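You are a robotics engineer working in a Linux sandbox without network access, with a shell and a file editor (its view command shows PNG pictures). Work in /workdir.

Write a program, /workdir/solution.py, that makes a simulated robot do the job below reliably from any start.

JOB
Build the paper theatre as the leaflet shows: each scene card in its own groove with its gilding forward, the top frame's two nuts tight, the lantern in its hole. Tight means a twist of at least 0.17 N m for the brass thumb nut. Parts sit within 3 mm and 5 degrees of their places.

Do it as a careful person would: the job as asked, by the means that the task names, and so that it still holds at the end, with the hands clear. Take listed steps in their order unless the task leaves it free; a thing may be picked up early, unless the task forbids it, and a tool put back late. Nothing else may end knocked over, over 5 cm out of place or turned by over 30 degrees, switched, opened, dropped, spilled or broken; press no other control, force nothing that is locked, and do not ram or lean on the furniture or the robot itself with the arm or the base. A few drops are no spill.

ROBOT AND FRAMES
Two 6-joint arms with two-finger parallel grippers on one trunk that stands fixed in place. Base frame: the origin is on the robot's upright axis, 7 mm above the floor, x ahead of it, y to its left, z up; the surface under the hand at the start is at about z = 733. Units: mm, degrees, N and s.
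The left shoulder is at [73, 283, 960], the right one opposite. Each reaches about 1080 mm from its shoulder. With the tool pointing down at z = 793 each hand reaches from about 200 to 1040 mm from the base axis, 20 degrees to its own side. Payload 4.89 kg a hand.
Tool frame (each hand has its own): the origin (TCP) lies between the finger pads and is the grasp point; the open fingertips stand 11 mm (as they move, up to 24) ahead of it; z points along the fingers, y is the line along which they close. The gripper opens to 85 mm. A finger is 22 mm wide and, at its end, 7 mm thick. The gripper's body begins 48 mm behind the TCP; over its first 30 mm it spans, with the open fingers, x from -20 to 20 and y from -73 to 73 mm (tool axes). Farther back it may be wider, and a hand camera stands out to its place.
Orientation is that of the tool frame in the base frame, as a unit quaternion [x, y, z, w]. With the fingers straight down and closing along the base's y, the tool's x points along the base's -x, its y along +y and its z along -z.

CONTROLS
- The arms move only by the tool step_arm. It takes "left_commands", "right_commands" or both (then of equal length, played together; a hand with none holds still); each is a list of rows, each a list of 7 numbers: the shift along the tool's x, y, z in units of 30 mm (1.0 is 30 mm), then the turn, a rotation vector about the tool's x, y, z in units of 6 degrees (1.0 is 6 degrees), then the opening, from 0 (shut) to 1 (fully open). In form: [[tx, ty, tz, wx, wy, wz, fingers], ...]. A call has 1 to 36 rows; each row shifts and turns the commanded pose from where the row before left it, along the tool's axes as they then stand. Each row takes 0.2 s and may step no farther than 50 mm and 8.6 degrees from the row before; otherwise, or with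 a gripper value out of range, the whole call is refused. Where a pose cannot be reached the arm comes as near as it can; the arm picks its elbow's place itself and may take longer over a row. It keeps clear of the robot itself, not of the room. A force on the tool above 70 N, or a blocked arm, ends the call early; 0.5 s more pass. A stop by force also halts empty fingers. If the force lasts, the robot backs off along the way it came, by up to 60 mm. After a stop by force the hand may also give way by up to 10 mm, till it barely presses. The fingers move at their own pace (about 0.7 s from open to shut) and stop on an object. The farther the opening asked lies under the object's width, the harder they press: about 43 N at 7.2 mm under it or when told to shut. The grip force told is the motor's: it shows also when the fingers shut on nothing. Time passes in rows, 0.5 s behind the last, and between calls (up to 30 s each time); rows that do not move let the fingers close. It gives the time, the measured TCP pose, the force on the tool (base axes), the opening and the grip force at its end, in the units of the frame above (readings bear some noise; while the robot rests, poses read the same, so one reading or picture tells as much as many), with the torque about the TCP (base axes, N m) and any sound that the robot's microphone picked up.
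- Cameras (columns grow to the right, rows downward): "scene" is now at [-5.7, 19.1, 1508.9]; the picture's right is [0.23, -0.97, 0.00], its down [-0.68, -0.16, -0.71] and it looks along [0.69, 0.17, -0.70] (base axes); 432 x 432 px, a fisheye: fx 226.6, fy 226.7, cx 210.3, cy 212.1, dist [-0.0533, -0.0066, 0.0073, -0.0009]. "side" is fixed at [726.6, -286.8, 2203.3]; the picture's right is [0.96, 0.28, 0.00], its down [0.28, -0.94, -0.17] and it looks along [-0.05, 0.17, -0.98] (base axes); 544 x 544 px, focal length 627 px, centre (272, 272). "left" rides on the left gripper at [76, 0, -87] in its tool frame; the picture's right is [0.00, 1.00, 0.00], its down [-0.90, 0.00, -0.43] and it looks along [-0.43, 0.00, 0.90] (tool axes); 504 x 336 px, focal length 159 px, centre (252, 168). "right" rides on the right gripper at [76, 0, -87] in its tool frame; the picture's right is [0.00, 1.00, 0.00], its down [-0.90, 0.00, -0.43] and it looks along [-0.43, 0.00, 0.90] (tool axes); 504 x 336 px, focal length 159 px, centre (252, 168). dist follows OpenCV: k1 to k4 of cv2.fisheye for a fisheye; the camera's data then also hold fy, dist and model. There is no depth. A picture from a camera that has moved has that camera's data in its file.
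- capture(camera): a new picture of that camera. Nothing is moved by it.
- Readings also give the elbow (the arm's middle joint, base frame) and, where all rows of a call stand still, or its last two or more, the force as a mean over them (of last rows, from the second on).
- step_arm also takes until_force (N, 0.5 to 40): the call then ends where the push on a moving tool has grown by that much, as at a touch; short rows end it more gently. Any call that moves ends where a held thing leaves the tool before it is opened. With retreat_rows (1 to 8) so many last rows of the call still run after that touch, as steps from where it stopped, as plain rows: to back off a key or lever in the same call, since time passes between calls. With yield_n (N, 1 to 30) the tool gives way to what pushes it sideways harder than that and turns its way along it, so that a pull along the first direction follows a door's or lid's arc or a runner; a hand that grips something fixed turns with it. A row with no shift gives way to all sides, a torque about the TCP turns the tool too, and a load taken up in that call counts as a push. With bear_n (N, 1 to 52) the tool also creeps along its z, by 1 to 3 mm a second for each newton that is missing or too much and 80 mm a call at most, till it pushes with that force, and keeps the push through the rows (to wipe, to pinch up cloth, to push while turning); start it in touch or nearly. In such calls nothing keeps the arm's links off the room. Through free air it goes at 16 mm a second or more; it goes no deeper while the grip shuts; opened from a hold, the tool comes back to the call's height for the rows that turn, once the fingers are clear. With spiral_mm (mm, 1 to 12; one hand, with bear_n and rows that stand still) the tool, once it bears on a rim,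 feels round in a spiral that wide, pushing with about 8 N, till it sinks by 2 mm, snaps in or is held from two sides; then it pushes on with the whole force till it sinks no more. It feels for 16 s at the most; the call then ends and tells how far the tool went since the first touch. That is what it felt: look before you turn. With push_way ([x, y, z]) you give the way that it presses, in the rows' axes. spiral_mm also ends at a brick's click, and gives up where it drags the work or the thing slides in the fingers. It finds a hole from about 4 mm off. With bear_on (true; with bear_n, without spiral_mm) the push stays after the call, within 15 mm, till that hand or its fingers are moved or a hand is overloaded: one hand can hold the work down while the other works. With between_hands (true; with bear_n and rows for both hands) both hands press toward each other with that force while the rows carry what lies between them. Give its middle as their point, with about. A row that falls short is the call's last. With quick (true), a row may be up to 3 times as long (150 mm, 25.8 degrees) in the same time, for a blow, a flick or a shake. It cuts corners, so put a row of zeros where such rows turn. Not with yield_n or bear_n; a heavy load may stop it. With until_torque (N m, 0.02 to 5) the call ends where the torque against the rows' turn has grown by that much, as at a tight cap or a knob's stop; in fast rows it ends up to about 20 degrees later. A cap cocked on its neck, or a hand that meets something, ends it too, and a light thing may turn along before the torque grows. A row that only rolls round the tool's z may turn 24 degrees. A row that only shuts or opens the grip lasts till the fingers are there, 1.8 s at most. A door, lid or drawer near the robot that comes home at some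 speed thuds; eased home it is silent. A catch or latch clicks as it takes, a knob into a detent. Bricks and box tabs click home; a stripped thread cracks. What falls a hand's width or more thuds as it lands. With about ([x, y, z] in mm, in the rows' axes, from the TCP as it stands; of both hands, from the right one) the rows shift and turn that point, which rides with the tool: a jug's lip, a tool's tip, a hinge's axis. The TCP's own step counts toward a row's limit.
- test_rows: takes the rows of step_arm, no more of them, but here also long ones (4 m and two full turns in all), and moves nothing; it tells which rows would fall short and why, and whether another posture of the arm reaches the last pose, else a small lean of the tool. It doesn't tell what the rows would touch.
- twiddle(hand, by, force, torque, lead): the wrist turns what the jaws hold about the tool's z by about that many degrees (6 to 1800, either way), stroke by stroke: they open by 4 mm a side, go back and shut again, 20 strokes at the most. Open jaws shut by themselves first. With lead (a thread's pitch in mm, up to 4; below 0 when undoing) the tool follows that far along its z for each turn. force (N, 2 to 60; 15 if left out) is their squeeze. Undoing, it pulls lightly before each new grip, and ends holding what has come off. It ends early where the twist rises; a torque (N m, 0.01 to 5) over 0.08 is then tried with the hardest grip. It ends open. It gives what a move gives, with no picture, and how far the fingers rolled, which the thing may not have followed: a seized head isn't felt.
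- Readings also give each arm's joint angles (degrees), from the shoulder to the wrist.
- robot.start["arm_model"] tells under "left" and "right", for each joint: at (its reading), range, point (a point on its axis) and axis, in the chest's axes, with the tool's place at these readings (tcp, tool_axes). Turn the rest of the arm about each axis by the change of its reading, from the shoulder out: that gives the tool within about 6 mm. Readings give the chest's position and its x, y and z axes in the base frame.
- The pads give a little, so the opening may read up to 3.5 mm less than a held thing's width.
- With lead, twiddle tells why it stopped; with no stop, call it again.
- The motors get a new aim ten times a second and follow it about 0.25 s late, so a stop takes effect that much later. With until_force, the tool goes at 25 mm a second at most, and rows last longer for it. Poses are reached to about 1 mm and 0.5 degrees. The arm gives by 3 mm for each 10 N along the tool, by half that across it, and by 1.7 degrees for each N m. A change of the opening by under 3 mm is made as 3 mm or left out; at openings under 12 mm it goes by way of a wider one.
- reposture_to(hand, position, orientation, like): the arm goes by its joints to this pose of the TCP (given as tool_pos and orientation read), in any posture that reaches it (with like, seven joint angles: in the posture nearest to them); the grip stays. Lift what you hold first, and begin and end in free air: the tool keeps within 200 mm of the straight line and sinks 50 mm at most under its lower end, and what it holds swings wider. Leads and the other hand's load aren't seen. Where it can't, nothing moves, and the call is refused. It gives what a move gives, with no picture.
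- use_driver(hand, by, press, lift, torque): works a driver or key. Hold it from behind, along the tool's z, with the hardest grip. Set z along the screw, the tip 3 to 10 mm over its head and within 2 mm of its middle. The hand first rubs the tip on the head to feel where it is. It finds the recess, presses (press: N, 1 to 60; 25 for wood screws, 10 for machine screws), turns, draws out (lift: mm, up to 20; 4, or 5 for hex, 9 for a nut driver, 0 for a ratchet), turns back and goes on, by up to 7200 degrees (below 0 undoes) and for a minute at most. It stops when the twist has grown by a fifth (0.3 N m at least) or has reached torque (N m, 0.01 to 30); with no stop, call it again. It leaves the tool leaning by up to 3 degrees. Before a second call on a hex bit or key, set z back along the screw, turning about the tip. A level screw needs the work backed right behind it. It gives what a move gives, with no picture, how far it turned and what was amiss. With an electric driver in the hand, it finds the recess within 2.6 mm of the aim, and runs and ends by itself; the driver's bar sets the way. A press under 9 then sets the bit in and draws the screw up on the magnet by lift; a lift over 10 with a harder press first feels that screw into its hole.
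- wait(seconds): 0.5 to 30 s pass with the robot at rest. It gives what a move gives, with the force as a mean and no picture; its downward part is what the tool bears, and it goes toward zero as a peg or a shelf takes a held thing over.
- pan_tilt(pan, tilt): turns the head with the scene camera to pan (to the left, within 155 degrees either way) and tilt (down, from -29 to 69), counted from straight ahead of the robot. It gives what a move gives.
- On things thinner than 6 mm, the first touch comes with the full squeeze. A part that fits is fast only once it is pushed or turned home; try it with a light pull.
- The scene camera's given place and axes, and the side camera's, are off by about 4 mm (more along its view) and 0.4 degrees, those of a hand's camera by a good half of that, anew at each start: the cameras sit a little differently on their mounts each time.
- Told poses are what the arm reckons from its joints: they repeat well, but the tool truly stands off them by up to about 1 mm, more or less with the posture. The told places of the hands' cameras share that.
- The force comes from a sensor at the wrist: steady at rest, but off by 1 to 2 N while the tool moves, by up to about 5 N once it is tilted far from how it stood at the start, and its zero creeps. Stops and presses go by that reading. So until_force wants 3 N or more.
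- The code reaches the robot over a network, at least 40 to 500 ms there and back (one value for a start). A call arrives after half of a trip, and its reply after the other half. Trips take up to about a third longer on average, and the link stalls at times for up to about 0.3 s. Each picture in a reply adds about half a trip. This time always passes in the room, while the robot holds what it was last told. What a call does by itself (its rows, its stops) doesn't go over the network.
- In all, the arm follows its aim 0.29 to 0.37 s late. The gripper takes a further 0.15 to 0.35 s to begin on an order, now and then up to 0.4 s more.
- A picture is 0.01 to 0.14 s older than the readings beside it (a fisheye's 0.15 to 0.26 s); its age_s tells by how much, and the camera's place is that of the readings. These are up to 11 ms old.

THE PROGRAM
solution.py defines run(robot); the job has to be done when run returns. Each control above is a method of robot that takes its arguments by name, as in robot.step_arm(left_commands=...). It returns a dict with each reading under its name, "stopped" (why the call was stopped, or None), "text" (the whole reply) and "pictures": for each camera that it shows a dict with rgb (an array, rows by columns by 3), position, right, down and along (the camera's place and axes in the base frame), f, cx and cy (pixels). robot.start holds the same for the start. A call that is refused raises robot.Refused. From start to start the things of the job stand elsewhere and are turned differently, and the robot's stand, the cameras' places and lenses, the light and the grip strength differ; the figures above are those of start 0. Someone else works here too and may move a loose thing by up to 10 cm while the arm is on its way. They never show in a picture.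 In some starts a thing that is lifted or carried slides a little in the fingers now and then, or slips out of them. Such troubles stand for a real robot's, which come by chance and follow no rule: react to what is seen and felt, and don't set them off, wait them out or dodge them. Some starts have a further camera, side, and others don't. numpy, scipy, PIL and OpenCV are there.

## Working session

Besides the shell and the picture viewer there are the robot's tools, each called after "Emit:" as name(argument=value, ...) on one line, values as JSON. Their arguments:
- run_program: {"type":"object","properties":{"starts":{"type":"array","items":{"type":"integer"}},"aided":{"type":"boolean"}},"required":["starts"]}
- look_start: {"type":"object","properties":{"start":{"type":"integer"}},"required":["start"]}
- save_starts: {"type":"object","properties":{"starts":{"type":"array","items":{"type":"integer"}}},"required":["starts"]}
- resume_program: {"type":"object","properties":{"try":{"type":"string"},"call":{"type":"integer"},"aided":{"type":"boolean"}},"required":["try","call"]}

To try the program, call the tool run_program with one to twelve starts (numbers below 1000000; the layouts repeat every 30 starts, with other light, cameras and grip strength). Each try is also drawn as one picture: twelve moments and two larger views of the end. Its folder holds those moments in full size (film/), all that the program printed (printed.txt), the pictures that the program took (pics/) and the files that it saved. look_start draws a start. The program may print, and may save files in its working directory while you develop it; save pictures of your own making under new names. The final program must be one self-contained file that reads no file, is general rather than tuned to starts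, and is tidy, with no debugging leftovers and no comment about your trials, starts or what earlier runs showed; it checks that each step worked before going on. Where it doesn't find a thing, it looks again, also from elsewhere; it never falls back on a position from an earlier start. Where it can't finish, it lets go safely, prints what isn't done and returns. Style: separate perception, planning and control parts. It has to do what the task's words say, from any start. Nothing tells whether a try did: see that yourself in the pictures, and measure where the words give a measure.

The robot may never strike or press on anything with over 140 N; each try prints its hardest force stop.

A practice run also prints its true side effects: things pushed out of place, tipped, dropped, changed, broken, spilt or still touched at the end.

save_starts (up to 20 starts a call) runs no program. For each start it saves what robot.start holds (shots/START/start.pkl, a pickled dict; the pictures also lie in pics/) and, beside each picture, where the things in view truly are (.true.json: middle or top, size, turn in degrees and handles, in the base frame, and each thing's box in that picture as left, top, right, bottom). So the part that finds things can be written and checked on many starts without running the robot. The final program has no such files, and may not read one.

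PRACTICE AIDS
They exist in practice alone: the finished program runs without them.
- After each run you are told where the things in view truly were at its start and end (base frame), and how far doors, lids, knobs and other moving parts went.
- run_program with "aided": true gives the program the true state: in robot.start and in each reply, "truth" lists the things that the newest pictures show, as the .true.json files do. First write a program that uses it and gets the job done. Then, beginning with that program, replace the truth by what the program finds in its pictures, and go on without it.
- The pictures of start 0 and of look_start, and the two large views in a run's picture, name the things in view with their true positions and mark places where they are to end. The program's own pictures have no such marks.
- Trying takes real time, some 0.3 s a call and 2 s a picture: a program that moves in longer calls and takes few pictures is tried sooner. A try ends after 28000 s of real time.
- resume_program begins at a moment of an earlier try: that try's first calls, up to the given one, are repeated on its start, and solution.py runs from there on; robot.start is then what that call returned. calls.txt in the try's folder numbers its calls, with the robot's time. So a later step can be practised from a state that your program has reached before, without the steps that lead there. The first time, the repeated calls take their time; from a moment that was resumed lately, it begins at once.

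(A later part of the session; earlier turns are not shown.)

```bash
cd /workdir && wc -l src/*.py && cat build.sh && cat src/10_geometry.py src/20_kit.py
```

```text
  123 src/10_geometry.py
  236 src/20_kit.py
  438 src/30_vision.py
  172 src/40_planning.py
  122 src/50_control.py
  322 src/60_job.py
 1413 total
#!/bin/bash
# build.sh [final | extra files...]
cd /workdir
if [ "$1" = final ]; then cat src/*.py > solution.py; else cat src/*.py "$@" dev.py > solution.py; fi
python3 -c "import ast;ast.parse(open('solution.py').read())"
import itertools
from dataclasses import dataclass, field

import cv2
import numpy as np
from numpy.linalg import inv, norm
from scipy.spatial.transform import Rotation

# ======================================================================================
# Geometry. Poses are 4 x 4 matrices; lengths are in mm, angles in degrees.
# ======================================================================================


def unit(v):
    v = np.asarray(v, float)
    return v / np.maximum(norm(v, axis=-1, keepdims=True), 1e-9)


def pose_of(rotation, position):
    pose = np.eye(4)
    pose[:3, :3], pose[:3, 3] = rotation, position
    return pose


def shift(x=0.0, y=0.0, z=0.0):
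    return pose_of(np.eye(3), (x, y, z))


def turn(x=0.0, y=0.0, z=0.0):
    """The pose that turns by this rotation vector."""
    return pose_of(cv2.Rodrigues(np.radians([x, y, z]))[0], 0)


def nudge(six):
    """The pose for a shift (first three numbers) and a rotation vector (last three)."""
    return shift(*six[:3]) @ turn(*six[3:])


def six_of(pose):
    return np.r_[pose[:3, 3], Rotation.from_matrix(pose[:3, :3]).as_rotvec(degrees=True)]


def apply(pose, points):
    return np.asarray(points, float) @ pose[:3, :3].T + pose[:3, 3]


def yaw_of(pose):
    return np.degrees(np.arctan2(pose[1, 0], pose[0, 0]))


def tilt_of(pose):
    return np.degrees(np.arccos(np.clip(abs(pose[2, 2]), 0, 1)))


def level(pose):
    return shift(*pose[:3, 3]) @ turn(z=yaw_of(pose))


def raised(pose, by):
    return shift(z=by) @ pose


def gap_between(a, b):
    """Distance and angle between two poses."""
    six = six_of(inv(a) @ b)
    return norm(six[:3]), norm(six[3:])


def pointing_down(yaw=0.0, lean=0.0):
    """Tool axes with the fingers down. At yaw 0 the camera is on the -x side; lean swings
    the fingers away from the camera's side."""
    return turn(z=yaw) @ turn(y=180.0 - lean)


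@dataclass
class Box:
    pose: np.ndarray
    half: np.ndarray

    @staticmethod
    def spanning(x, y, z):
        spans = np.array([x, y, z], float)
        return Box(shift(*spans.mean(1)), np.abs(spans[:, 1] - spans[:, 0]) / 2)

    def moved(self, pose):
        return Box(pose @ self.pose, self.half)

    def grown(self, by):
        return Box(self.pose, self.half + by)

    def distance(self, points):
        """Signed distance of points from the surface."""
        out = np.abs(apply(inv(self.pose), points)) - self.half
        return norm(np.maximum(out, 0), axis=-1) + np.minimum(out.max(-1), 0)

    def hides(self, eye, points):
        """Which points lie behind the box as seen from the eye."""
        back = inv(self.pose)
        start = apply(back, eye)
        way = apply(back, points) - start
        way = np.where(np.abs(way) < 1e-9, 1e-9, way)
        a, b = (-self.half - start) / way, (self.half - start) / way
        enter, leave = np.minimum(a, b).max(-1), np.maximum(a, b).min(-1)
        return (enter < leave) & (leave > 0) & (enter < 1)

    def surface(self, spacing=8.0):
        axes = [np.linspace(-h, h, int(2 * h / spacing) + 2) for h in self.half]
        grid = np.stack(np.meshgrid(*axes), -1).reshape(-1, 3)
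        return apply(self.pose, grid[(np.abs(grid) >= self.half - 1e-6).any(1)])


def moved(boxes, pose):
    return [box.moved(pose) for box in boxes]


class Trouble(Exception):
    """A step did not work out."""


class Slipped(Trouble):
    """What the hand carried has left it."""


# ======================================================================================
# The kit and the hand. Each part's origin is the middle of its top. The plinth's x axis
# points to the back of the stage, its y axis to the left.
# ======================================================================================

PLINTH_HEIGHT = 18.0
STAGE_X = 16.0  # the middle of the walls, the studs and the middle groove
STUD_Y, STUD_TOP, STUD_RADIUS = 88.0, 110.0, 2.5
LANTERN_HOLE = (-71.1, 42.1)
WALL_Y, WALL_HEIGHT, WALL_TOP = 69.2, 96.0, 88.0
GROOVE_PITCH, GROOVE_WIDTH = 16.0, 4.4
CARD_WIDTH, CARD_HEIGHT, CARD_THICKNESS = 134.0, 86.0, 3.0
FRAME_THICKNESS, FRAME_BAR = 9.0, 17.0
FRAME_TOP = WALL_TOP + FRAME_THICKNESS
NUT_HEIGHT, NUT_RADIUS = 14.0, 12.2
THREAD_PITCH, THREAD_TURNS = 1.0, 6.0  # from where a nut rests on its stud down to the frame
SNUG, TIGHT = 0.22, 0.28  # twists in N m, both above the 0.17 that is asked for
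LANTERN_HEIGHT, LANTERN_PEG, LANTERN_RADIUS = 67.0, 7.0, 7.5
RACK_HEIGHT = 20.0
RACK_FLOOR = 5.0  # walls, cards and the lantern stand this far above the table

# The leaflet's order, from the back groove to the front one. Each card's colour is given
# as the logarithm of its red, green and blue against those of the plinth.
CARDS = {"sky": (0.09, 0.32, 0.69), "hill": (0.59, 0.38, 0.77), "town": (-0.1, 0.45, 0.4),
         "forest": (0.32, 0.58, 0.11), "fence": (0.91, 0.5, 0.0), "curtain": (0.81, 0.02, 0.01),
         "arch": (1.16, 1.12, 0.96)}


def line(a, b, spacing=4.0, trim=1.5, bright=0):
    """Edge samples from a to b: point, direction, and the brighter side as seen from above
    (1 left, -1 right, 0 either)."""
    a, b = np.asarray(a, float), np.asarray(b, float)
    length, way = norm(b - a), unit(b - a)
    count = max(1, int((length - 2 * trim) / spacing) + 1)
    at = np.linspace(trim, length - trim, count) if count > 1 else np.array([length / 2])
    return np.c_[a + at[:, None] * way, np.tile(way, (count, 1)), np.full(count, bright)]


def circle(x, y, z, radius, count=20, bright=0):
    """Edge samples round a level circle; bright is 1 if the inside is the brighter side."""
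    a = np.linspace(0, 2 * np.pi, count, endpoint=False)
    c, s, zero = np.cos(a), np.sin(a), np.zeros(count)
    return np.c_[x + radius * c, y + radius * s, z + zero, -s, c, zero, bright + zero]


def rod(eye, x, y, low, high, radius, spacing=4.0):
    """The two outlines of an upright rod."""
    across = np.cross(unit([eye[0] - x, eye[1] - y, 0]), [0, 0, radius])
    return np.vstack([line(side * across + (x, y, low), side * across + (x, y, high), spacing, 0)
                      for side in (1, -1)])


def rectangle(half_x, half_y, x=0.0, y=0.0):
    return [(x + half_x, y + half_y), (x - half_x, y + half_y),
            (x - half_x, y - half_y), (x + half_x, y - half_y)]


def prism(eye, corners, depth, spacing=4.0, trim=1.5, bright=0, foot=False, uprights=False):
    """Visible edges of an upright prism whose top (z = 0) has the material to the left of
    its corners. Top edges that a narrow side face would blur are left out."""
    corners = np.c_[corners, np.zeros(len(corners))]
    sides = list(zip(corners, np.roll(corners, -1, 0)))
    facing = [np.cross(unit(b - a), [0, 0, 1]) @ (eye - a) for a, b in sides]
    down, edges = np.array([0, 0, -depth]), [np.zeros((0, 7))]
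    for i, (a, b) in enumerate(sides):
        width = facing[i] * depth / (eye[2] + depth) / max(eye[2], 1.0)
        if width < 0.002:
            edges.append(line(a, b, spacing, trim, bright))
        elif width > 0.025 and not bright:
            edges.append(line(a, b, spacing, trim))
        if foot and facing[i] > 0:
            edges.append(line(a + down, b + down, spacing, trim))
        if uprights and (facing[i] > 0) != (facing[i - 1] > 0):
            edges.append(line(a, a + down, 2 * spacing, 4))
    return np.vstack(edges)


class Plinth:
    boxes = [Box.spanning((-86, 86), (-100, 100), (-PLINTH_HEIGHT, 0))] + [
        Box.spanning((STAGE_X - 2, STAGE_X + 2), (y - 2, y + 2), (0, STUD_TOP))
        for y in (STUD_Y, -STUD_Y)]

    @staticmethod
    def edges(eye):
        edges = [prism(eye, rectangle(86, 100), PLINTH_HEIGHT, 6, 8, bright=-1),
                 circle(*LANTERN_HOLE, 0, 9.5, bright=1)]
        for side in (1, -1):
            slot = rectangle(62.7, 7.6, STAGE_X, side * WALL_Y)
            edges += [line((*a, 0), (*b, 0), 6, 4, bright=-1)
                      for a, b in zip(slot, slot[1:] + slot[:1])]
            edges.append(rod(eye, STAGE_X, side * STUD_Y, 8, 106, STUD_RADIUS + 0.05, 5))
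        return np.vstack(edges)


class Wall:
    """Its length lies along y; the grooves face -x."""
    boxes = [Box.spanning((-7, 7), (-62, 62), (-WALL_HEIGHT, 0))]
    solid = [Box.spanning((-1, 7), (-62, 62), (-WALL_HEIGHT, 0))] + [
        Box.spanning((-7, 0), (y - 5.8, y + 5.8), (-WALL_HEIGHT, 0))
        for y in GROOVE_PITCH * np.arange(-3.5, 4)]

    @staticmethod
    def edges(eye):
        edges = [prism(eye, rectangle(7, 62), WALL_HEIGHT, 3, 2, foot=True, uprights=True)]
        half = GROOVE_WIDTH / 2
        grooves = GROOVE_PITCH * np.arange(-3, 4)
        to_groove = np.abs(edges[0][:, 1, None] - grooves).min(1)
        edges[0] = edges[0][(edges[0][:, 0] > -6.9) | (to_groove > half + 1.5)]
        for y in grooves:
            edges.append(line((-1, y - half, 0), (-1, y + half, 0), 4, 1.5))
            for side in (half, -half):
                edges.append(line((-7, y + side, 0), (-1, y + side, 0), 1.5, 2))
                if eye[0] < -40:
                    edges.append(line((-7, y + side, -5), (-7, y + side, -65), 12, 0))
        return np.vstack(edges)


class Card:
    """Its width lies along y; the gilding faces -x."""
    boxes = [Box.spanning((-1.5, 1.5), (-67, 67), (-CARD_HEIGHT, 0))]
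    leeway = 1.0  # pixels; blur makes the thin top look wider

    @staticmethod
    def edges(eye):
        edges = prism(eye, rectangle(1.5, 67), CARD_HEIGHT, 3, 1.5, foot=True, uprights=True)
        corners = np.abs(edges[:, 3]) > 0.5  # seen edge-on, only these tell how the card hangs
        return np.repeat(edges, 1 + corners * np.where(edges[:, 2] < 0, 5, 1), 0)


class Frame:
    boxes = [Box.spanning(x, y, (-FRAME_THICKNESS, 0)) for x, y in (
        ((-66, -49), (-99, 99)), ((49, 66), (-99, 99)),
        ((-66, 66), (56, 99)), ((-66, 66), (-99, -56)))]

    @staticmethod
    def edges(eye):
        return np.vstack([prism(eye, rectangle(66, 99), FRAME_THICKNESS, 4, 5, bright=1),
                          prism(eye, rectangle(49, 56)[::-1], FRAME_THICKNESS, 4, 4, bright=1),
                          circle(0, STUD_Y, 0, 3.5, 10, -1), circle(0, -STUD_Y, 0, 3.5, 10, -1)])


class Nut:
    boxes = [Box.spanning((-12.5, 12.5), (-12.5, 12.5), (-NUT_HEIGHT, 0))]
    solid = [Box.spanning((-8, 8), (-8, 8), (-NUT_HEIGHT, -1.5))]

    @staticmethod
    def edges(eye):
        edges = [circle(0, 0, -1.2, NUT_RADIUS, 32), circle(0, 0, 0, 2.7, 10, -1)]
        if norm(eye[:2]) > 0.4 * eye[2]:
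            rim = circle(0, 0, -9.5, NUT_RADIUS, 24)
            edges.append(rim[unit(rim[:, :2]) @ unit(eye[:2]) > 0.6])
        return np.vstack(edges)


class Lantern:
    boxes = [Box.spanning((-7.5, 7.5), (-7.5, 7.5), (-LANTERN_HEIGHT, 0))]
    solid = [Box.spanning((-6.6, 6.6), (-6.6, 6.6), (-6.5, -5)),
             Box.spanning((-5.5, 5.5), (-5.5, 5.5), (-21, -8)),
             Box.spanning((-2, 2), (-2, 2), (-58, -21))]

    @staticmethod
    def edges(eye):
        return np.vstack([circle(0, 0, -7, LANTERN_RADIUS, 24), rod(eye, 0, 0, -50, -26, 2.2, 3),
                          circle(0, 0, LANTERN_PEG - LANTERN_HEIGHT, LANTERN_RADIUS, 20)])


class Leaflet:
    """It leans back, towards +x; its origin is the middle of its lower edge."""
    SHEET = turn(y=-63) @ shift(148.5)
    boxes = [Box.spanning((-148.5, 148.5), (-210, 210), (-3, 0)).moved(SHEET)]

    @classmethod
    def edges(cls, eye):
        corners = apply(cls.SHEET, np.c_[rectangle(148.5, 210), np.zeros(4)])
        return np.vstack([line(a, b, 8, 5, 1) for a, b in zip(corners, np.roll(corners, -1, 0))])


class Group:
    """Several shapes that stand fixed against each other, as (shape, pose). Cards have play in
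    their grooves, so they only hide edges and add none."""

    def __init__(self, members):
        self.members = list(members)
        self.boxes = [box.moved(pose) for shape, pose in self.members for box in shape.boxes]
        self.solid = [box.moved(pose) for shape, pose in self.members
                      for box in getattr(shape, "solid", shape.boxes)]

    def edges(self, eye):
        edges = [(shape.edges(apply(inv(pose), eye)), pose)
                 for shape, pose in self.members if shape is not Card]
        return np.vstack([np.c_[apply(pose, own[:, :3]), own[:, 3:6] @ pose[:3, :3].T, own[:, 6]]
                          for own, pose in edges])


class OpenHand:
    """The outline of the open gripper as its own camera sees it, in the tool frame."""
    boxes = []
    LINES = (((10.8, 42.6, 7.6), (11.1, 47.4, 7.4), 2), ((7.8, 42.0, 9.2), (-6.2, 43.5, 12.7), 3),
             ((-11.5, 43.15, 4.8), (-11.7, 43.2, -22.45), 3),
             ((17.87, 30.4, -48.03), (17.54, 21.47, -58.45), 1.4),
             ((10.98, 8.69, -48.87), (10.87, 14.66, -48.81), 1.4),
             ((11.35, 2.02, -50.64), (11.37, 6.75, -49.37), 1.4),
             ((12.46, 73.24, -41.81), (11.72, 71.06, -64.92), 1.7),
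             ((18.61, 37.87, -56.92), (18.57, 29.25, -67.08), 1.8),
             ((7.76, 55.0, 1.6), (7.42, 55.53, -20.1), 4))
    BRIGHT = (1, -1, -1, -1, 1, 1, 1, 1, 1)

    @classmethod
    def edges(cls, eye):
        half = np.vstack([line(a, b, spacing, 0, bright)
                          for (a, b, spacing), bright in zip(cls.LINES, cls.BRIGHT)])
        return np.vstack([half, half * [1, -1, 1, 1, -1, 1, -1]])


def tip_reach(opening):
    """How far the fingertips stand ahead of the TCP; the fingers swing on parallel links."""
    return np.sqrt(57.15 ** 2 - (opening / 2 - 5.5) ** 2) - 32.5


def finger_boxes(opening):
    """The gripper's moving parts and palm in the tool frame."""
    tip, y = tip_reach(opening), opening / 2
    boxes = [Box.spanning((-20, 20), (-38, 38), (-90, -48))]
    for s in (1, -1):
        boxes += [Box.spanning((-11, 11), (s * y, s * (y + 7)), (tip - 38, tip)),
                  Box.spanning((-8, 8), (s * y, s * (y + 14)), (tip - 38, tip - 6)),
                  Box.spanning((-20, 20), (s * min(y + 1, 20), s * (y + 33)), (-60, tip - 38)),
                  Box.spanning((-14, 14), (0, s * min(y + 50, 74)), (-90, tip - 58))]
    return boxes


CAMERA_MOUNT = shift(75.5, 0, -87) @ turn(y=-25.5) @ turn(z=90)
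WRIST_BOXES = [Box.spanning((-38, 38), (-38, 38), (-250, -78)),
               Box.spanning((30, 98), (-25, 25), (-120, -76))]
```

```bash
cd /workdir && cat src/30_vision.py
```

```text
# ======================================================================================
# Perception: pictures, edge fitting and searching
# ======================================================================================


@dataclass
class View:
    """A hand camera's picture, with the tool's pose and opening at that moment."""
    image: np.ndarray
    focal: float
    centre: np.ndarray
    tool: np.ndarray
    mount: np.ndarray
    opening: float

    @property
    def camera(self):
        return self.tool @ self.mount

    def pixels(self, in_camera):
        return self.centre + self.focal * in_camera[..., :2] / np.maximum(in_camera[..., 2:], 1e-3)

    def sample(self, pixels):
        pixels = np.clip(pixels, -1e4, 1e4).astype(np.float32)
        return cv2.remap(self.image, pixels[..., 0], pixels[..., 1], cv2.INTER_CUBIC,
                         borderMode=cv2.BORDER_REPLICATE)

    def shows(self, points, blockers=(), fingers=True):
        """Which points of the base frame are in the picture and not hidden."""
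        in_camera = apply(inv(self.camera), points)
        pixels = self.pixels(in_camera)
        seen = (in_camera[..., 2] > 5) & (pixels > 3).all(-1)
        seen &= (pixels < np.array(self.image.shape[1::-1]) - 4).all(-1)
        if fingers:
            blockers = [*blockers, *(box.grown(1.5).moved(self.tool)
                                     for box in finger_boxes(self.opening))]
        for box in blockers:
            seen[seen] = ~box.hides(self.camera[:3, 3], points[seen])
        return seen

    def tones(self, blockers=()):
        """The picture in log colours; NaN where the gripper or a blocker shows."""
        tones = np.log(cv2.GaussianBlur(self.image, (0, 0), 0.7) + 12)
        for box in [*blockers, *moved(finger_boxes(self.opening), self.tool)]:
            points = apply(inv(self.camera), box.surface(20))
            pixels = np.clip(self.pixels(points[points[:, 2] > 5]), -5000, 5000)
            if len(pixels) > 2:
                cv2.fillConvexPoly(tones, cv2.convexHull(pixels.astype(np.int32)), (np.nan,) * 3)
        return tones

    def tones_at(self, tones, in_camera):
        pixels = np.clip(self.pixels(in_camera), -1e4, 1e4).astype(np.float32)
        return cv2.remap(tones, pixels, None, cv2.INTER_LINEAR, borderValue=(np.nan,) * 3)


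def strongest_edges(view, pixels, normals, bright, reach):
    """Offset along each normal and strength of the best edge within reach pixels."""
    at = np.arange(-reach - 1.5, reach + 1.6, 0.25)
    along = normals[:, None, ::-1] * [1, -1]
    middle = pixels[:, None] + at[:, None] * normals[:, None]
    profile = sum(view.sample(middle + k * along) for k in (-1, 0, 1)) / 3
    slope, at = profile[:, 4:] - profile[:, :-4], at[2:-2]
    strength = norm(slope, axis=2) * (slope.sum(2) * bright[:, None] >= 0)
    peak = np.zeros(strength.shape, bool)
    peak[:, 3:-3] = (strength[:, 3:-3] >= strength[:, 2:-4]) & (strength[:, 3:-3] > strength[:, 4:-2])
    merit = peak * np.sqrt(strength) * np.exp(-0.5 * (at / reach) ** 2)
    rows, best = np.arange(len(pixels)), np.clip(merit.argmax(1), 3, len(at) - 4)
    a, b, c = (strength[rows, best + k] for k in (-2, 0, 2))
    offset = at[best] + 0.5 * np.clip(0.5 * (a - c) / np.minimum(a - 2 * b + c, -1e-6), -1, 1)
    return offset, b * peak[rows, best]


@dataclass
class Fit:
    values: np.ndarray  # the unknowns
    spread: np.ndarray  # their standard deviations
    support: float  # the share of visible edge samples that found their edge
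    count: int  # the number of those samples
    pose: np.ndarray = None

    @property
    def merit(self):
        """Samples that found their edge less those that did not."""
        return self.count * (2 - 1 / max(self.support, 1e-3))


def fit_edges(views, shape, place, sigma, reaches, blockers=(), start=None):
    """Find the unknowns for which the shape's edges lie on those of the pictures.
    place(values, view) is the shape's pose; sigma says how far from 0 the unknowns may be."""
    sigma = np.asarray(sigma, float)
    values = np.zeros(len(sigma)) if start is None else np.array(start, float)
    for reach in reaches:
        matches = [match_edges(view, shape, place(values, view), reach, blockers) for view in views]
        visible = sum(match[-1] for match in matches)

        def misses(trial):
            return np.concatenate([
                (view.pixels(apply(inv(view.camera) @ place(trial, view), points)) * normals).sum(1)
                - found for view, (points, normals, found, _) in zip(views, matches)])

        for _ in range(4):
            miss = misses(values)
            slopes = np.stack([(misses(values + 0.01 * step) - miss) / 0.01
                               for step in np.eye(len(sigma))], 1)
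            scale = max(0.3, reach / 4)
            weights = 1 / (1 + (miss / scale) ** 2) / (2 * scale) ** 2
            stiffness = slopes.T @ (slopes * weights[:, None]) + np.diag(sigma ** -2)
            values = values - np.linalg.solve(stiffness, slopes.T @ (weights * miss) + values / sigma ** 2)
    count = int((np.abs(misses(values)) < getattr(shape, "leeway", 0.6)).sum())
    return Fit(values, np.sqrt(np.diag(inv(stiffness))), count / max(visible, 1), count)


def match_edges(view, shape, pose, reach, blockers):
    """The shape's visible edge samples that have an edge near them in the picture: points,
    picture normals, the found edges' places along those, and the number of visible samples."""
    eye = apply(inv(pose), view.camera[:3, 3])
    edges = shape.edges(eye)
    own = [box.grown(-0.3).moved(pose) for box in getattr(shape, "solid", shape.boxes)]
    edges = edges[view.shows(apply(pose, edges[:, :3]), [*own, *blockers], shape is not OpenHand)]
    to_camera = inv(view.camera) @ pose
    pixels = view.pixels(apply(to_camera, edges[:, :3]))
    ahead = view.pixels(apply(to_camera, edges[:, :3] + edges[:, 3:6])) - pixels
    usable = norm(ahead, axis=1) > 0.05
    edges, pixels, normals = edges[usable], pixels[usable], unit(ahead[usable])[:, ::-1] * [1, -1]
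    if not len(edges):
        return edges[:, :3], normals, np.zeros(0), 0
    offset, strength = strongest_edges(view, pixels, normals, edges[:, 6], reach)
    found = strength > 5
    return edges[found, :3], normals[found], ((pixels * normals).sum(1) + offset)[found], len(edges)


def align(views, shape, guess, sigma, reaches=(4, 2.5, 1.5, 1.5), blockers=(), pivot=(0, 0, 0)):
    """Refine a shape's pose. sigma bounds its shifts and turns in its own axes, about the pivot."""
    def place(values, _=None):
        return guess @ shift(*pivot) @ nudge(values) @ inv(shift(*pivot))

    fit = fit_edges(views, shape, place, sigma, reaches, blockers)
    fit.pose = place(fit.values)
    return fit


def calibrate_mount(views):
    """The camera's true place on the gripper, from the open gripper's own outline."""
    def place(values, view):
        return view.camera @ inv(CAMERA_MOUNT @ nudge(values))

    best = None
    for start in np.vstack([np.zeros(3), 4 * np.eye(3), -4 * np.eye(3)]):
        fit = fit_edges(views, OpenHand, place, (4, 4, 4, 0.4, 0.4, 0.4), (10, 6, 3, 1.5, 1.5),
                        start=np.r_[start, 0, 0, 0])
        if best is None or fit.support > best.support:
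            best = fit
        if best.support > 0.8:
            break
    if best.support < 0.5:
        raise Trouble("the hand camera does not show the gripper clearly")
    return CAMERA_MOUNT @ nudge(best.values)


def calibrate_roll(views, plinth):
    """How far the gripper is rolled against its readings, and the plinth's pose, from views
    of the plinth taken some way apart."""
    def place(values, view):
        unroll = view.tool @ turn(z=-values[6]) @ inv(view.tool)
        return unroll @ plinth @ nudge(values[:6])

    fit = fit_edges(views, Plinth, place, (5, 5, 8, 0.1, 0.1, 2, 0.5), (5, 3, 2, 1.5, 1.5))
    if fit.support < 0.5:
        raise Trouble("the plinth is not where it seemed to be")
    return fit.values[6], plinth @ nudge(fit.values[:6])


def contrasts(pairs, weight=1.0):
    """Probes: two points whose colours are compared, and a weight."""
    pairs = np.reshape(pairs, (-1, 6))
    return np.c_[pairs, np.full(len(pairs), weight)]


def across(edges, inside, outside, weight=1.0):
    """Probes across edge samples, from their left (as seen from above) to their right."""
    left = np.cross([0, 0, 1], edges[:, 3:6])
    return contrasts(np.c_[edges[:, :3] + inside * left, edges[:, :3] - outside * left], weight)


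def outline(corners, spacing):
    return np.vstack([line((*a, 0), (*b, 0), spacing, 10)
                      for a, b in zip(corners, corners[1:] + corners[:1])])


def towards(colour, full):
    """Rates a difference of log colours by how far it goes in one direction."""
    return lambda difference: np.clip(difference @ np.float32(colour) / full, -1, 1)


def unlike(full):
    return lambda difference: np.minimum(norm(difference, axis=-1) / full, 1)


@dataclass
class Pattern:
    """How a shape is told when it stands on the table."""
    height: float  # of its origin above the table
    probes: np.ndarray
    rate: object
    yaws: object
    step: float  # of the search
    score: float  # the least score of the probes
    play: tuple  # how far the shape may be from where the probes fit best
    merit: float  # the least merit of its edge fit


PATTERNS = {
    Plinth: Pattern(
        PLINTH_HEIGHT, across(outline(rectangle(86, 100), 25), 7, 7),
        towards((-1, -1, -1), 0.9), range(-30, 31, 4), 6, 0.4, (6, 6, 20, 0.1, 0.1, 3), 60),
    Leaflet: Pattern(
        0, np.vstack([across(line((0, 210, 0), (0, -210, 0), 28, 10), 7, 9),
                      across(Leaflet.edges(None)[::8], 7, 9)]),
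        towards((1, 1, 1), 0.9), range(-30, 31, 3), 7, 0.25, (6, 8, 1, 0.1, 2, 2), 20),
    Wall: Pattern(
        RACK_FLOOR + WALL_HEIGHT,
        np.vstack([across(line((7, -62, 0), (7, 62, 0), 16, 6), 3, 3),
                   contrasts([(3, s * 58, 0, 3, s * 66, 0) for s in (1, -1)], 3),
                   contrasts([(-4, y, 0, -4, y + 8, 0) for y in range(-48, 49, 16)], 2),
                   contrasts([(3, y, 0, 3, y + 8, 0) for y in range(-48, 49, 16)], -1.5)]),
        unlike(0.4), (0, 180), 2, 0.6, (3, 3, 2, 0.3, 1.5, 1.5), 120),
    Card: Pattern(
        RACK_FLOOR + CARD_HEIGHT,
        np.vstack([contrasts([(0, y, 0, x, y, 0) for y in range(-60, 61, 20) for x in (4.5, -4.5)]),
                   contrasts([(0, s * 63, 0, 0, s * 71, 0) for s in (1, -1)], 4),
                   contrasts([(0, y - 21, 0, 0, y, 0) for y in range(-42, 64, 21)], -2)]),
        unlike(0.45), (0,), 1.5, 0.25, (2, 0.6, 0.7, 0.2, 2.5, 0.5), 30),
    Frame: Pattern(
        FRAME_THICKNESS, np.vstack([across(outline(rectangle(66, 99), 28), 7, 7),
                                    across(outline(rectangle(49, 56)[::-1], 28), 7, 7)]),
        towards((1, 1, 1), 0.9), range(-90, 90, 6), 6, 0.3, (6, 6, 2, 0.2, 0.2, 5), 60),
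    Nut: Pattern(
        NUT_HEIGHT, np.vstack([across(circle(0, 0, 0, 12.5, 10), 4.5, 8),
                               across(circle(0, 0, 0, 8, 5), 0, -8)]),
        towards((0.3, 1, -1), 0.35), (0,), 2.5, 0.5, (3, 3, 1, 0.1, 0.1, 0.1), 25),
    Lantern: Pattern(
        RACK_FLOOR + LANTERN_HEIGHT,
        np.vstack([across(circle(0, 0, z, LANTERN_RADIUS, 8), 4, 4) for z in (-7, -60)]),
        towards((-1, 0, 1), 0.2), (0,), 2, 0.7, (2, 2, 1, 1, 1, 0.1), 30),
}


def search(view, pattern, table, blockers, count, rows=()):
    """The poses near the camera at which a pattern's probes fit best. If points are given as
    rows, only the lines through them along the table's x are searched."""
    plane = table @ shift(z=pattern.height)
    eye = apply(inv(plane), view.camera[:3, 3])
    span = np.arange(-1.4 * eye[2], 1.4 * eye[2], pattern.step)
    lines = apply(inv(plane), rows)[:, 1] if len(rows) else eye[1] + span
    cells = np.stack(np.meshgrid(eye[0] + span, lines, [0.0]), -1).reshape(-1, 3)
    cells = cells[view.shows(apply(plane, cells), fingers=False)]
    to_camera, tones = inv(view.camera) @ plane, view.tones(blockers)
    offsets = (cells @ to_camera[:3, :3].T).astype(np.float32)
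    weights = pattern.probes[:, 6] / pattern.probes[:, 6].clip(0).sum()
    scores = np.zeros((len(pattern.yaws), len(cells)))
    for score, yaw in zip(scores, pattern.yaws):
        points = apply(to_camera @ turn(z=yaw), pattern.probes[:, :6].reshape(-1, 3))
        for first in range(0, len(cells), 8000):
            seen = view.tones_at(tones, offsets[first:first + 8000, None] + points.astype(np.float32))
            ratings = np.nan_to_num(pattern.rate(seen[:, ::2] - seen[:, 1::2]))
            score[first:first + 8000] = ratings @ weights
    best, found = scores.max(0), []
    while len(found) < count and best.max(initial=0) > pattern.score:
        i = best.argmax()
        found.append(plane @ shift(*cells[i]) @ turn(z=pattern.yaws[scores[:, i].argmax()]))
        best[(np.abs(cells - cells[i])[:, :2] < (6 * pattern.step, 15 * pattern.step)).all(1)] = -1
    return found


def rack_cover(shape, table):
    """Walls and cards stand in racks, which hide their feet."""
    cover = Box.spanning((-2000, 2000), (-2000, 2000), (0, RACK_HEIGHT)).moved(table)
    return [cover] if shape in (Wall, Card) else []


def spot(views, shape, table, blockers=(), count=3, rows=()):
    """Fits of the things of this shape that stand on the table, the most convincing first.
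    Each guess from one view has to hold up in all of them."""
    pattern, fits = PATTERNS[shape], []
    hiding = [*blockers, *rack_cover(shape, table)]
    for view in views:
        for guess in search(view, pattern, table, blockers, count, rows):
            first = align([view], shape, guess, pattern.play, (5, 3, 2), hiding)
            if first.support > 0.45:
                fits.append(align(views, shape, first.pose, pattern.play, (3, 2, 1.5), hiding))
    distinct = []
    for fit in sorted(fits, key=lambda fit: -fit.merit):
        if fit.merit > pattern.merit and all(
                min(box.distance(fit.pose[:3, 3]) for box in moved(shape.boxes, other.pose)) > 15
                and gap_between(fit.pose, other.pose)[0] > 15 for other in distinct):
            distinct.append(fit)
    return distinct


def colour_at(views, points):
    """The median log colour of some points of the base frame."""
    tones = np.vstack([view.tones_at(view.tones(), apply(inv(view.camera), points)[None])[0]
                       for view in views])
    tones = tones[np.isfinite(tones[:, 0])]
    return np.median(tones, 0) if len(tones) else np.zeros(3)


def name_of_card(views, pose, grey):
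    """The scene whose colour the card at this pose has, or None."""
    colour = colour_at(views, apply(pose, line((0, -60, 0), (0, 60, 0), 6)[:, :3])) - grey
    misses = np.array(list(CARDS.values())) - colour
    lightness = misses.mean(1, keepdims=True)
    distances = norm(np.c_[misses - lightness, 0.5 * lightness], axis=1)
    return list(CARDS)[distances.argmin()] if distances.min() < 0.3 else None


# ======================================================================================
# Perception: what is where
# ======================================================================================

SHAPES = {**dict.fromkeys(CARDS, Card), "wall": Wall, "leaflet": Leaflet, "frame": Frame,
          "lantern": Lantern, "nut": Nut}


@dataclass(eq=False)
class Thing:
    kind: str
    pose: np.ndarray
    merit: float = 0.0

    @property
    def shape(self):
        return SHAPES[self.kind]

    @property
    def boxes(self):
        return moved(self.shape.boxes, self.pose)


@dataclass
class Scene:
    plinth: np.ndarray
    grey: np.ndarray = None  # the plinth's log colour
    loose: list = field(default_factory=list)  # things where they were last seen
    built: list = field(default_factory=list)  # parts in the theatre, in the plinth's frame
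    rows: list = field(default_factory=list)  # a point of each rack's middle line
    racks: list = field(default_factory=list)  # boxes

    @property
    def table(self):
        return raised(self.plinth, -PLINTH_HEIGHT)

    @property
    def theatre(self):
        return Group([(Plinth, np.eye(4)), *((part.shape, part.pose) for part in self.built)])

    def known(self, kind):
        return [thing for thing in self.loose if thing.kind == kind]

    def boxes(self, but=()):
        """The boxes of the theatre and of the loose things."""
        return moved(self.theatre.boxes, self.plinth) + [
            box for thing in self.loose if thing not in but for box in thing.boxes]

    def note(self, views, shape):
        """Add the things of this shape that the views show."""
        blockers = self.boxes(but=[thing for thing in self.loose if thing.shape is shape])
        kinds = [kind for kind in SHAPES if SHAPES[kind] is shape]
        count, rows = (7, self.rows) if shape is Card else (3, ())
        for fit in spot(views, shape, self.table, blockers, count, rows):
            kind = name_of_card(views, fit.pose, self.grey) if shape is Card else kinds[0]
            if kind is None:
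                continue
            rivals = sorted([*self.known(kind), Thing(kind, fit.pose, fit.merit)],
                            key=lambda thing: -thing.merit)
            room = (2 if shape in (Wall, Nut) else 1) - sum(part.kind == kind for part in self.built)
            kept = []
            for thing in rivals:
                if all(gap_between(thing.pose, other.pose)[0] > 15 for other in kept):
                    kept.append(thing)
            self.loose = [thing for thing in self.loose if thing.kind != kind] + kept[:room]
        self.rows += [wall.pose[:3, 3] for wall in self.known("wall")
                      if all(norm(wall.pose[:3, 3] - row) > 20 for row in self.rows)]

    def note_racks(self):
        for thing in self.loose:
            if thing.shape in (Card, Wall):
                foot = raised(level(thing.pose), -PATTERNS[thing.shape].height)
                self.racks.append(Box.spanning((-24, 24), (-70, 70), (0, RACK_HEIGHT)).moved(foot))

    def confirm(self, view, thing):
        """Refine a loose thing's pose from close by; False if it is not there."""
        blockers = self.boxes(but=[thing]) + rack_cover(thing.shape, self.table)
        play = np.minimum(PATTERNS[thing.shape].play, (3, 3, 0.7, 1, 1, 2))
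        fit = align([view], thing.shape, thing.pose, play, blockers=blockers)
        if fit.support < 0.65 or fit.count < 15:
            return False
        thing.pose = fit.pose
        return True

    def update_plinth(self, view, blockers=()):
        fit = align([view], self.theatre, self.plinth, (2, 2, 2, 0.05, 0.05, 0.5), (3, 2, 1.5, 1.5),
                    [*blockers, *(box for thing in self.loose for box in thing.boxes)])
        if fit.support > 0.55 and fit.count > 40:
            self.plinth = level(fit.pose)

    def inspect(self, view, kind, seat):
        """A part's pose on the plinth, if the view shows it at or near its seat; else None."""
        shape = SHAPES[kind]
        self.update_plinth(view, moved(shape.boxes, self.plinth @ seat))
        blockers = moved(self.theatre.solid, self.plinth)
        fit = max((align([view], shape, raised(self.plinth @ seat, lift), (1, 1, 3, 0.5, 0.5, 0.7),
                         (3, 2, 1.5, 1.5), blockers) for lift in (0, 6, 12)), key=lambda fit: fit.merit)
        return inv(self.plinth) @ fit.pose if fit.support > 0.55 and fit.count > 15 else None


# How far a part may shift along and turn about the tool's axes when it slides in the fingers.
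SLIDES = {Wall: (1, 0, 4, 0, 4, 0), Card: (0.8, 0, 3, 0, 4, 0), Frame: (2, 0, 4, 4, 4, 0),
          Nut: (0.3, 0, 4, 0, 0, 0), Lantern: (0.3, 0, 4, 4, 4, 0)}


def measure_in_hand(view, shape, held):
    """A part's pose in the tool frame, starting from how it was picked up; None if not seen."""
    pivot = shift(z=held[2, 3] + 5)

    def place(values, _=None):
        return view.tool @ pivot @ nudge(values) @ inv(pivot) @ held

    fits = []
    for sunk in (0, 5):
        rough = fit_edges([view], shape, place, np.maximum(SLIDES[shape], 0.001), (9, 6, 4, 2.5),
                          start=(0, 0, sunk, 0, 0, 0))
        fits.append(fit_edges([view], shape, place, np.maximum(SLIDES[shape], 0.3), (2, 1.5, 1.5),
                              start=rough.values))
    best = max(fits, key=lambda fit: fit.merit)
    return inv(view.tool) @ place(best.values) if best.support > 0.6 else None
```

```bash
cd /workdir && cat src/40_planning.py src/50_control.py
```

```text
# ======================================================================================
# Planning: reach, clearance and the choice of hand and grasp
# ======================================================================================


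class Kinematics:
    def __init__(self, start, side):
        model = start["arm_model"][side]
        chest = pose_of(np.array(start["chest axes"]).T, start["chest position"])
        real = norm(model["axis"], axis=1) > 0
        self.rest, self.limits = np.array(model["at"])[real], np.array(model["range"])[real]
        self.points = apply(chest, model["point"])[real]
        self.axes = (np.array(model["axis"]) @ chest[:3, :3].T)[real]
        self.tool = chest @ pose_of(np.array(model["tool_axes"]).T, model["tcp"])

    def forward(self, joints):
        """The tool's pose and its Jacobian (turns weighted as at 300 mm)."""
        chain, lines = np.eye(4), []
        for axis, point, angle in zip(self.axes, self.points, joints - self.rest):
            lines.append((chain[:3, :3] @ axis, apply(chain, point)))
            chain = chain @ shift(*point) @ turn(*(axis * angle)) @ shift(*-point)
        tool = chain @ self.tool
        axes, points = map(np.array, zip(*lines))
        return tool, np.c_[np.cross(axes, tool[:3, 3] - points), 300 * axes].T

    def slack(self, goal):
        """Degrees left to the nearest joint limit, a straight elbow included; -1 if out of reach."""
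        joints = self.rest.copy()
        for _ in range(30):
            tool, jacobian = self.forward(joints)
            spin = cv2.Rodrigues(goal[:3, :3] @ tool[:3, :3].T)[0].ravel()
            error = np.r_[goal[:3, 3] - tool[:3, 3], 300 * spin]
            if norm(error) < 1:
                return min((joints - self.limits[:, 0]).min(), (self.limits[:, 1] - joints).min())
            step = np.degrees(np.linalg.solve(jacobian.T @ jacobian + 25 * np.eye(6), jacobian.T @ error))
            joints = np.clip(joints + step * min(1, 25 / np.abs(step).max()), *self.limits.T)
        return -1.0


@dataclass
class Grip:
    """How a shape is held."""
    width: float  # of the part between the pads
    opening: float  # of the fingers as they come
    release: float  # of the fingers as they leave
    depth: float  # of the fingertips below the part's top
    places: list  # (x, y, yaw of the tool) in the part's frame
    leans: tuple

    def poses(self):
        """The tool's poses in the part's frame, each with its lean."""
        for (x, y, yaw), lean in itertools.product(self.places, self.leans):
            corner = 11 * np.sin(np.radians(abs(lean)))
            tips = shift(x, y, corner - self.depth) @ pointing_down(yaw, lean)
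            yield tips @ shift(z=-tip_reach(self.width)), lean


GRIPS = {
    Wall: Grip(14, 34, 24, 20, [(0, 28, -90), (0, -28, 90)], (0, 10, 20)),
    Card: Grip(3, 22, 12.5, 9, [(0, 15, -90), (0, -15, 90)], (0, 8)),
    Frame: Grip(FRAME_BAR, 37, 27, 7.5, [(x, 0, yaw) for x in (57.5, -57.5) for yaw in (90, -90)],
                (0, 8, 16, -8, -16)),
    Nut: Grip(2 * NUT_RADIUS, 42, 34, 10, [(0, 0, yaw) for yaw in range(-180, 180, 15)], (0, 10, 20)),
    Lantern: Grip(2 * LANTERN_RADIUS, 35, 27, 20, [(0, 0, yaw) for yaw in range(-180, 180, 30)],
                  (0, 10, 20)),
}


def heading(tool):
    """The yaw of a tool that points down; 0 has the camera on the robot's side."""
    return np.degrees(np.arctan2(-tool[0, 1], tool[1, 1]))


def hand_points(opening):
    return np.vstack([box.surface(7) for box in finger_boxes(opening) + WRIST_BOXES])


def clearance(points, pose, obstacles):
    points = apply(pose, points)
    return min((box.distance(points).min() for box in obstacles), default=np.inf)


def cruising(tool, plinth, hang):
    """The same pose, high enough to take what hangs below the tool over the studs."""
    return raised(tool, max(0, plinth[2, 3] + STUD_TOP + 12 + hang - tool[2, 3]))


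def hang_of(shape, held):
    return max(25, max(apply(held, box.surface(1000))[:, 2].max() for box in shape.boxes))


@dataclass
class Plan:
    arm: object
    grasp: np.ndarray  # the tool in the part's frame
    seat: np.ndarray  # the part's goal in the plinth's frame
    merit: float


def plan_transfer(arms, scene, thing, seats):
    """The hand, grasp and seat that leave the most room to reach and to pass things by, or None."""
    grip, best = GRIPS[thing.shape], None
    obstacles = scene.boxes(but=[thing]) + scene.racks
    coming, leaving = hand_points(grip.opening), hand_points(grip.release)
    for grasp, lean in grip.poses():
        pick = level(thing.pose) @ grasp
        if abs(heading(pick)) > 135:
            continue
        hang, room = hang_of(thing.shape, inv(grasp)), clearance(coming, pick, obstacles)
        for seat in seats(grasp) if room > 2 else ():
            put = scene.plinth @ seat @ grasp
            merit = min(room, 12) / 6 - abs(lean) / 10 - (abs(heading(pick)) + abs(heading(put))) / 360
            if abs(heading(put)) > 135 or (best and merit + 1.5 < best.merit):
                continue
            room_to_put = clearance(leaving, put, obstacles)
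            if room_to_put < -1.5:
                continue
            merit += min(room_to_put - 5, 0) / 2
            for arm in arms:
                poses = pick, put, cruising(pick, scene.plinth, hang), cruising(put, scene.plinth, hang)
                slack = min(arm.kinematics.slack(pose) for pose in poses)
                if slack > 6 and (best is None or merit + min(slack, 45) / 30 > best.merit):
                    best = Plan(arm, grasp, seat, merit + min(slack, 45) / 30)
    return best


def plan_screwing(arms, nut):
    """The hand that best reaches straight down to a nut, and its pose there."""
    grasp = next(GRIPS[Nut].poses())[0]
    poses = [shift(*apply(nut, grasp[:3, 3])) @ pointing_down(yaw) for yaw in (0, 45, -45)]
    slack, arm, pose = max(((min(arm.kinematics.slack(pose), arm.kinematics.slack(raised(pose, 40))), arm, pose)
                            for arm in arms for pose in poses), key=lambda choice: choice[0])
    if slack < 3:
        raise Trouble("no hand reaches straight down to a nut")
    return arm, pose


def within_reach(arm, pose):
    """The pose, drawn toward the arm's shoulder as far as needed."""
    for _ in range(40):
        if arm.kinematics.slack(pose) > 10:
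            break
        pose = shift(*15 * unit((arm.kinematics.points[0] - pose[:3, 3]) * (1, 1, 0))) @ pose
    return pose


def blend(a, b, share):
    """A pose between two that point down, never turning through the back."""
    yaw = heading(a) + share * (heading(b) - heading(a))
    rest_a, rest_b = (turn(z=-heading(pose))[:3, :3] @ pose[:3, :3] for pose in (a, b))
    lean = nudge(share * six_of(pose_of(rest_a.T @ rest_b, 0)))
    place = a[:3, 3] + share * (b[:3, 3] - a[:3, 3])
    return shift(*place) @ turn(z=yaw) @ pose_of(rest_a, 0) @ lean


def route(scene, start, goal, load):
    """Poses from start to goal that go over the theatre and keep off the leaflet.
    load holds the boxes of what the hand carries, in the tool frame."""
    points = np.vstack([hand_points(40)[::6], *(box.surface(15) for box in load)])
    hang = max(25, points[:, 2].max())
    up, over = cruising(start, scene.plinth, hang), cruising(goal, scene.plinth, hang)
    leaflet = [box for thing in scene.known("leaflet") for box in thing.boxes]
    for back in range(0, 241, 40):
        way = shift(*-back * scene.plinth[:3, 0])
        stops = [up, way @ up, way @ blend(up, over, 0.5), way @ over, over]
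        passed = [blend(a, b, share) for a, b in zip(stops, stops[1:]) for share in (0.25, 0.5, 0.75, 1)]
        ends = min(clearance(points, pose, leaflet) for pose in (up, over))
        if min(clearance(points, pose, leaflet) for pose in passed) > min(20, ends - 1):
            break
    return [*stops, goal]


# ======================================================================================
# Control: one arm's moves, grips and pictures
# ======================================================================================

FULL_OPENING = 85.0


class Arm:
    def __init__(self, robot, readings, side):
        self.robot, self.readings, self.side = robot, readings, side
        self.sign = 1 if side == "left" else -1
        self.kinematics = Kinematics(robot.start, side)
        self.mount, self.roll = CAMERA_MOUNT, 0.0
        self.asked_opening = min(self.opening, FULL_OPENING)
        self.load = []  # the boxes of what the hand carries, in the tool frame

    @property
    def opening(self):
        return self.readings[f"{self.side}_grip_width"]

    @property
    def force(self):
        return np.array(self.readings[f"{self.side}_wrist_force"], float)

    @property
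    def moment(self):
        return np.array(self.readings[f"{self.side}_moment"], float)

    @property
    def wrist(self):
        return self.readings[f"{self.side}_joint angles"][-1]

    @property
    def pose(self):
        rotation = Rotation.from_quat(self.readings[f"{self.side}_orientation"]).as_matrix()
        return pose_of(rotation, self.readings[f"{self.side}_tool_pos"]) @ turn(z=self.roll)

    def call(self, control, **arguments):
        reply = getattr(self.robot, control)(**arguments)
        self.readings.update(reply)
        return reply

    def look(self):
        picture = self.call("capture", camera=self.side)["pictures"][self.side]
        axes = np.array([picture[name] for name in ("right", "down", "along")]).T
        rotation = Rotation.from_matrix(axes @ CAMERA_MOUNT[:3, :3].T).as_matrix()
        tool = pose_of(rotation, self.pose[:3, 3]) @ turn(z=self.roll)
        centre = np.array([picture["cx"], picture["cy"]]) - 0.5
        return View(picture["rgb"].astype(np.float32), picture["f"], centre, tool, self.mount,
                    self.opening)

    def rows_for(self, motion, stride, still=0):
        """Rows for a straight motion that is given in the gripper's axes."""
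        six = six_of(turn(z=self.roll) @ motion @ turn(z=-self.roll))
        count = int(max(1, np.ceil(norm(six[:3]) / stride), np.ceil(norm(six[3:]) / 8)))
        grip = self.asked_opening / FULL_OPENING
        rows = [[*(turn(*(six[3:] * k / count))[:3, :3].T @ six[:3] / count / 30),
                 *(six[3:] / count / 6), grip] for k in range(count)]
        return np.array(rows + [[0] * 6 + [grip]] * still).tolist()

    def play(self, rows, **options):
        """Run rows; tells why they were stopped, or None."""
        for first in range(0, len(rows), 36):
            commands = {f"{self.side}_commands": rows[first:first + 36]}
            stopped = self.call("step_arm", **commands, **options)["stopped"]
            if stopped and "left the tool" in stopped and self.load:
                raise Slipped(f"a part slipped out of the {self.side} hand")
            if stopped:
                return stopped
        return None

    def move(self, *stops, stride=40.0):
        """Go through free air, straight from one pose to the next."""
        rows, here = [], self.pose
        for stop in stops:
            if max(gap_between(here, stop)) > 0.5:
                rows, here = rows + self.rows_for(inv(here) @ stop, stride, still=1), stop
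        stopped = self.play(rows)
        distance, angle = gap_between(self.pose, stops[-1])
        if distance > 6 or angle > 2.5:
            raise Trouble(f"the {self.side} hand did not get where it should: {stopped or 'out of reach'}")

    def settle(self, goal, within=0.25):
        """Take out the error that the readings still show. The arm ignores very small steps,
        so each correction comes with a hop."""
        for _ in range(6):
            miss = goal[:3, 3] - self.pose[:3, 3]
            if max(norm(miss[:2]), abs(miss[2]) / 3, gap_between(self.pose, goal)[1] / 0.6) < within:
                return
            self.move(raised(goal, 3), goal, stride=15)

    def lower(self, height, force, stride=1.0):
        """Go slowly down to a height of the TCP; True if a touch ended it."""
        motion = shift(*self.pose[2, :3] * (height - self.pose[2, 3]))
        return bool(self.play(self.rows_for(motion, stride), until_force=force))

    def bear(self, force, **options):
        """Push straight down with a steady force."""
        way = (turn(z=self.roll)[:3, :3] @ -self.pose[2, :3]).tolist()
        self.play(self.rows_for(np.eye(4), 1.0, still=4), bear_n=force, push_way=way, **options)

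    def grip(self, opening):
        """Drive the fingers to an opening and wait till they rest."""
        self.asked_opening = float(np.clip(opening, 0, FULL_OPENING))
        self.play(self.rows_for(np.eye(4), 1.0, still=4))

    def twiddle(self, degrees, torque):
        """Screw a nut down; tells how far the fingers rolled and whether the twist was reached."""
        reply = self.call("twiddle", hand=self.side, by=degrees, lead=THREAD_PITCH, torque=torque)
        self.asked_opening = self.opening
        return reply["fingers rolled"], "rose to the torque" in (reply["stopped"] or "")

    def unwind(self, wrist):
        """Roll the tool back to a reading of the last joint."""
        sense = self.kinematics.axes[-1] @ self.kinematics.tool[:3, 2]
        half = turn(z=sense * (wrist - self.wrist) / 2)
        self.move(self.pose @ half, self.pose @ half @ half)

    def rest(self, seconds=0.5):
        self.call("wait", seconds=seconds)
```

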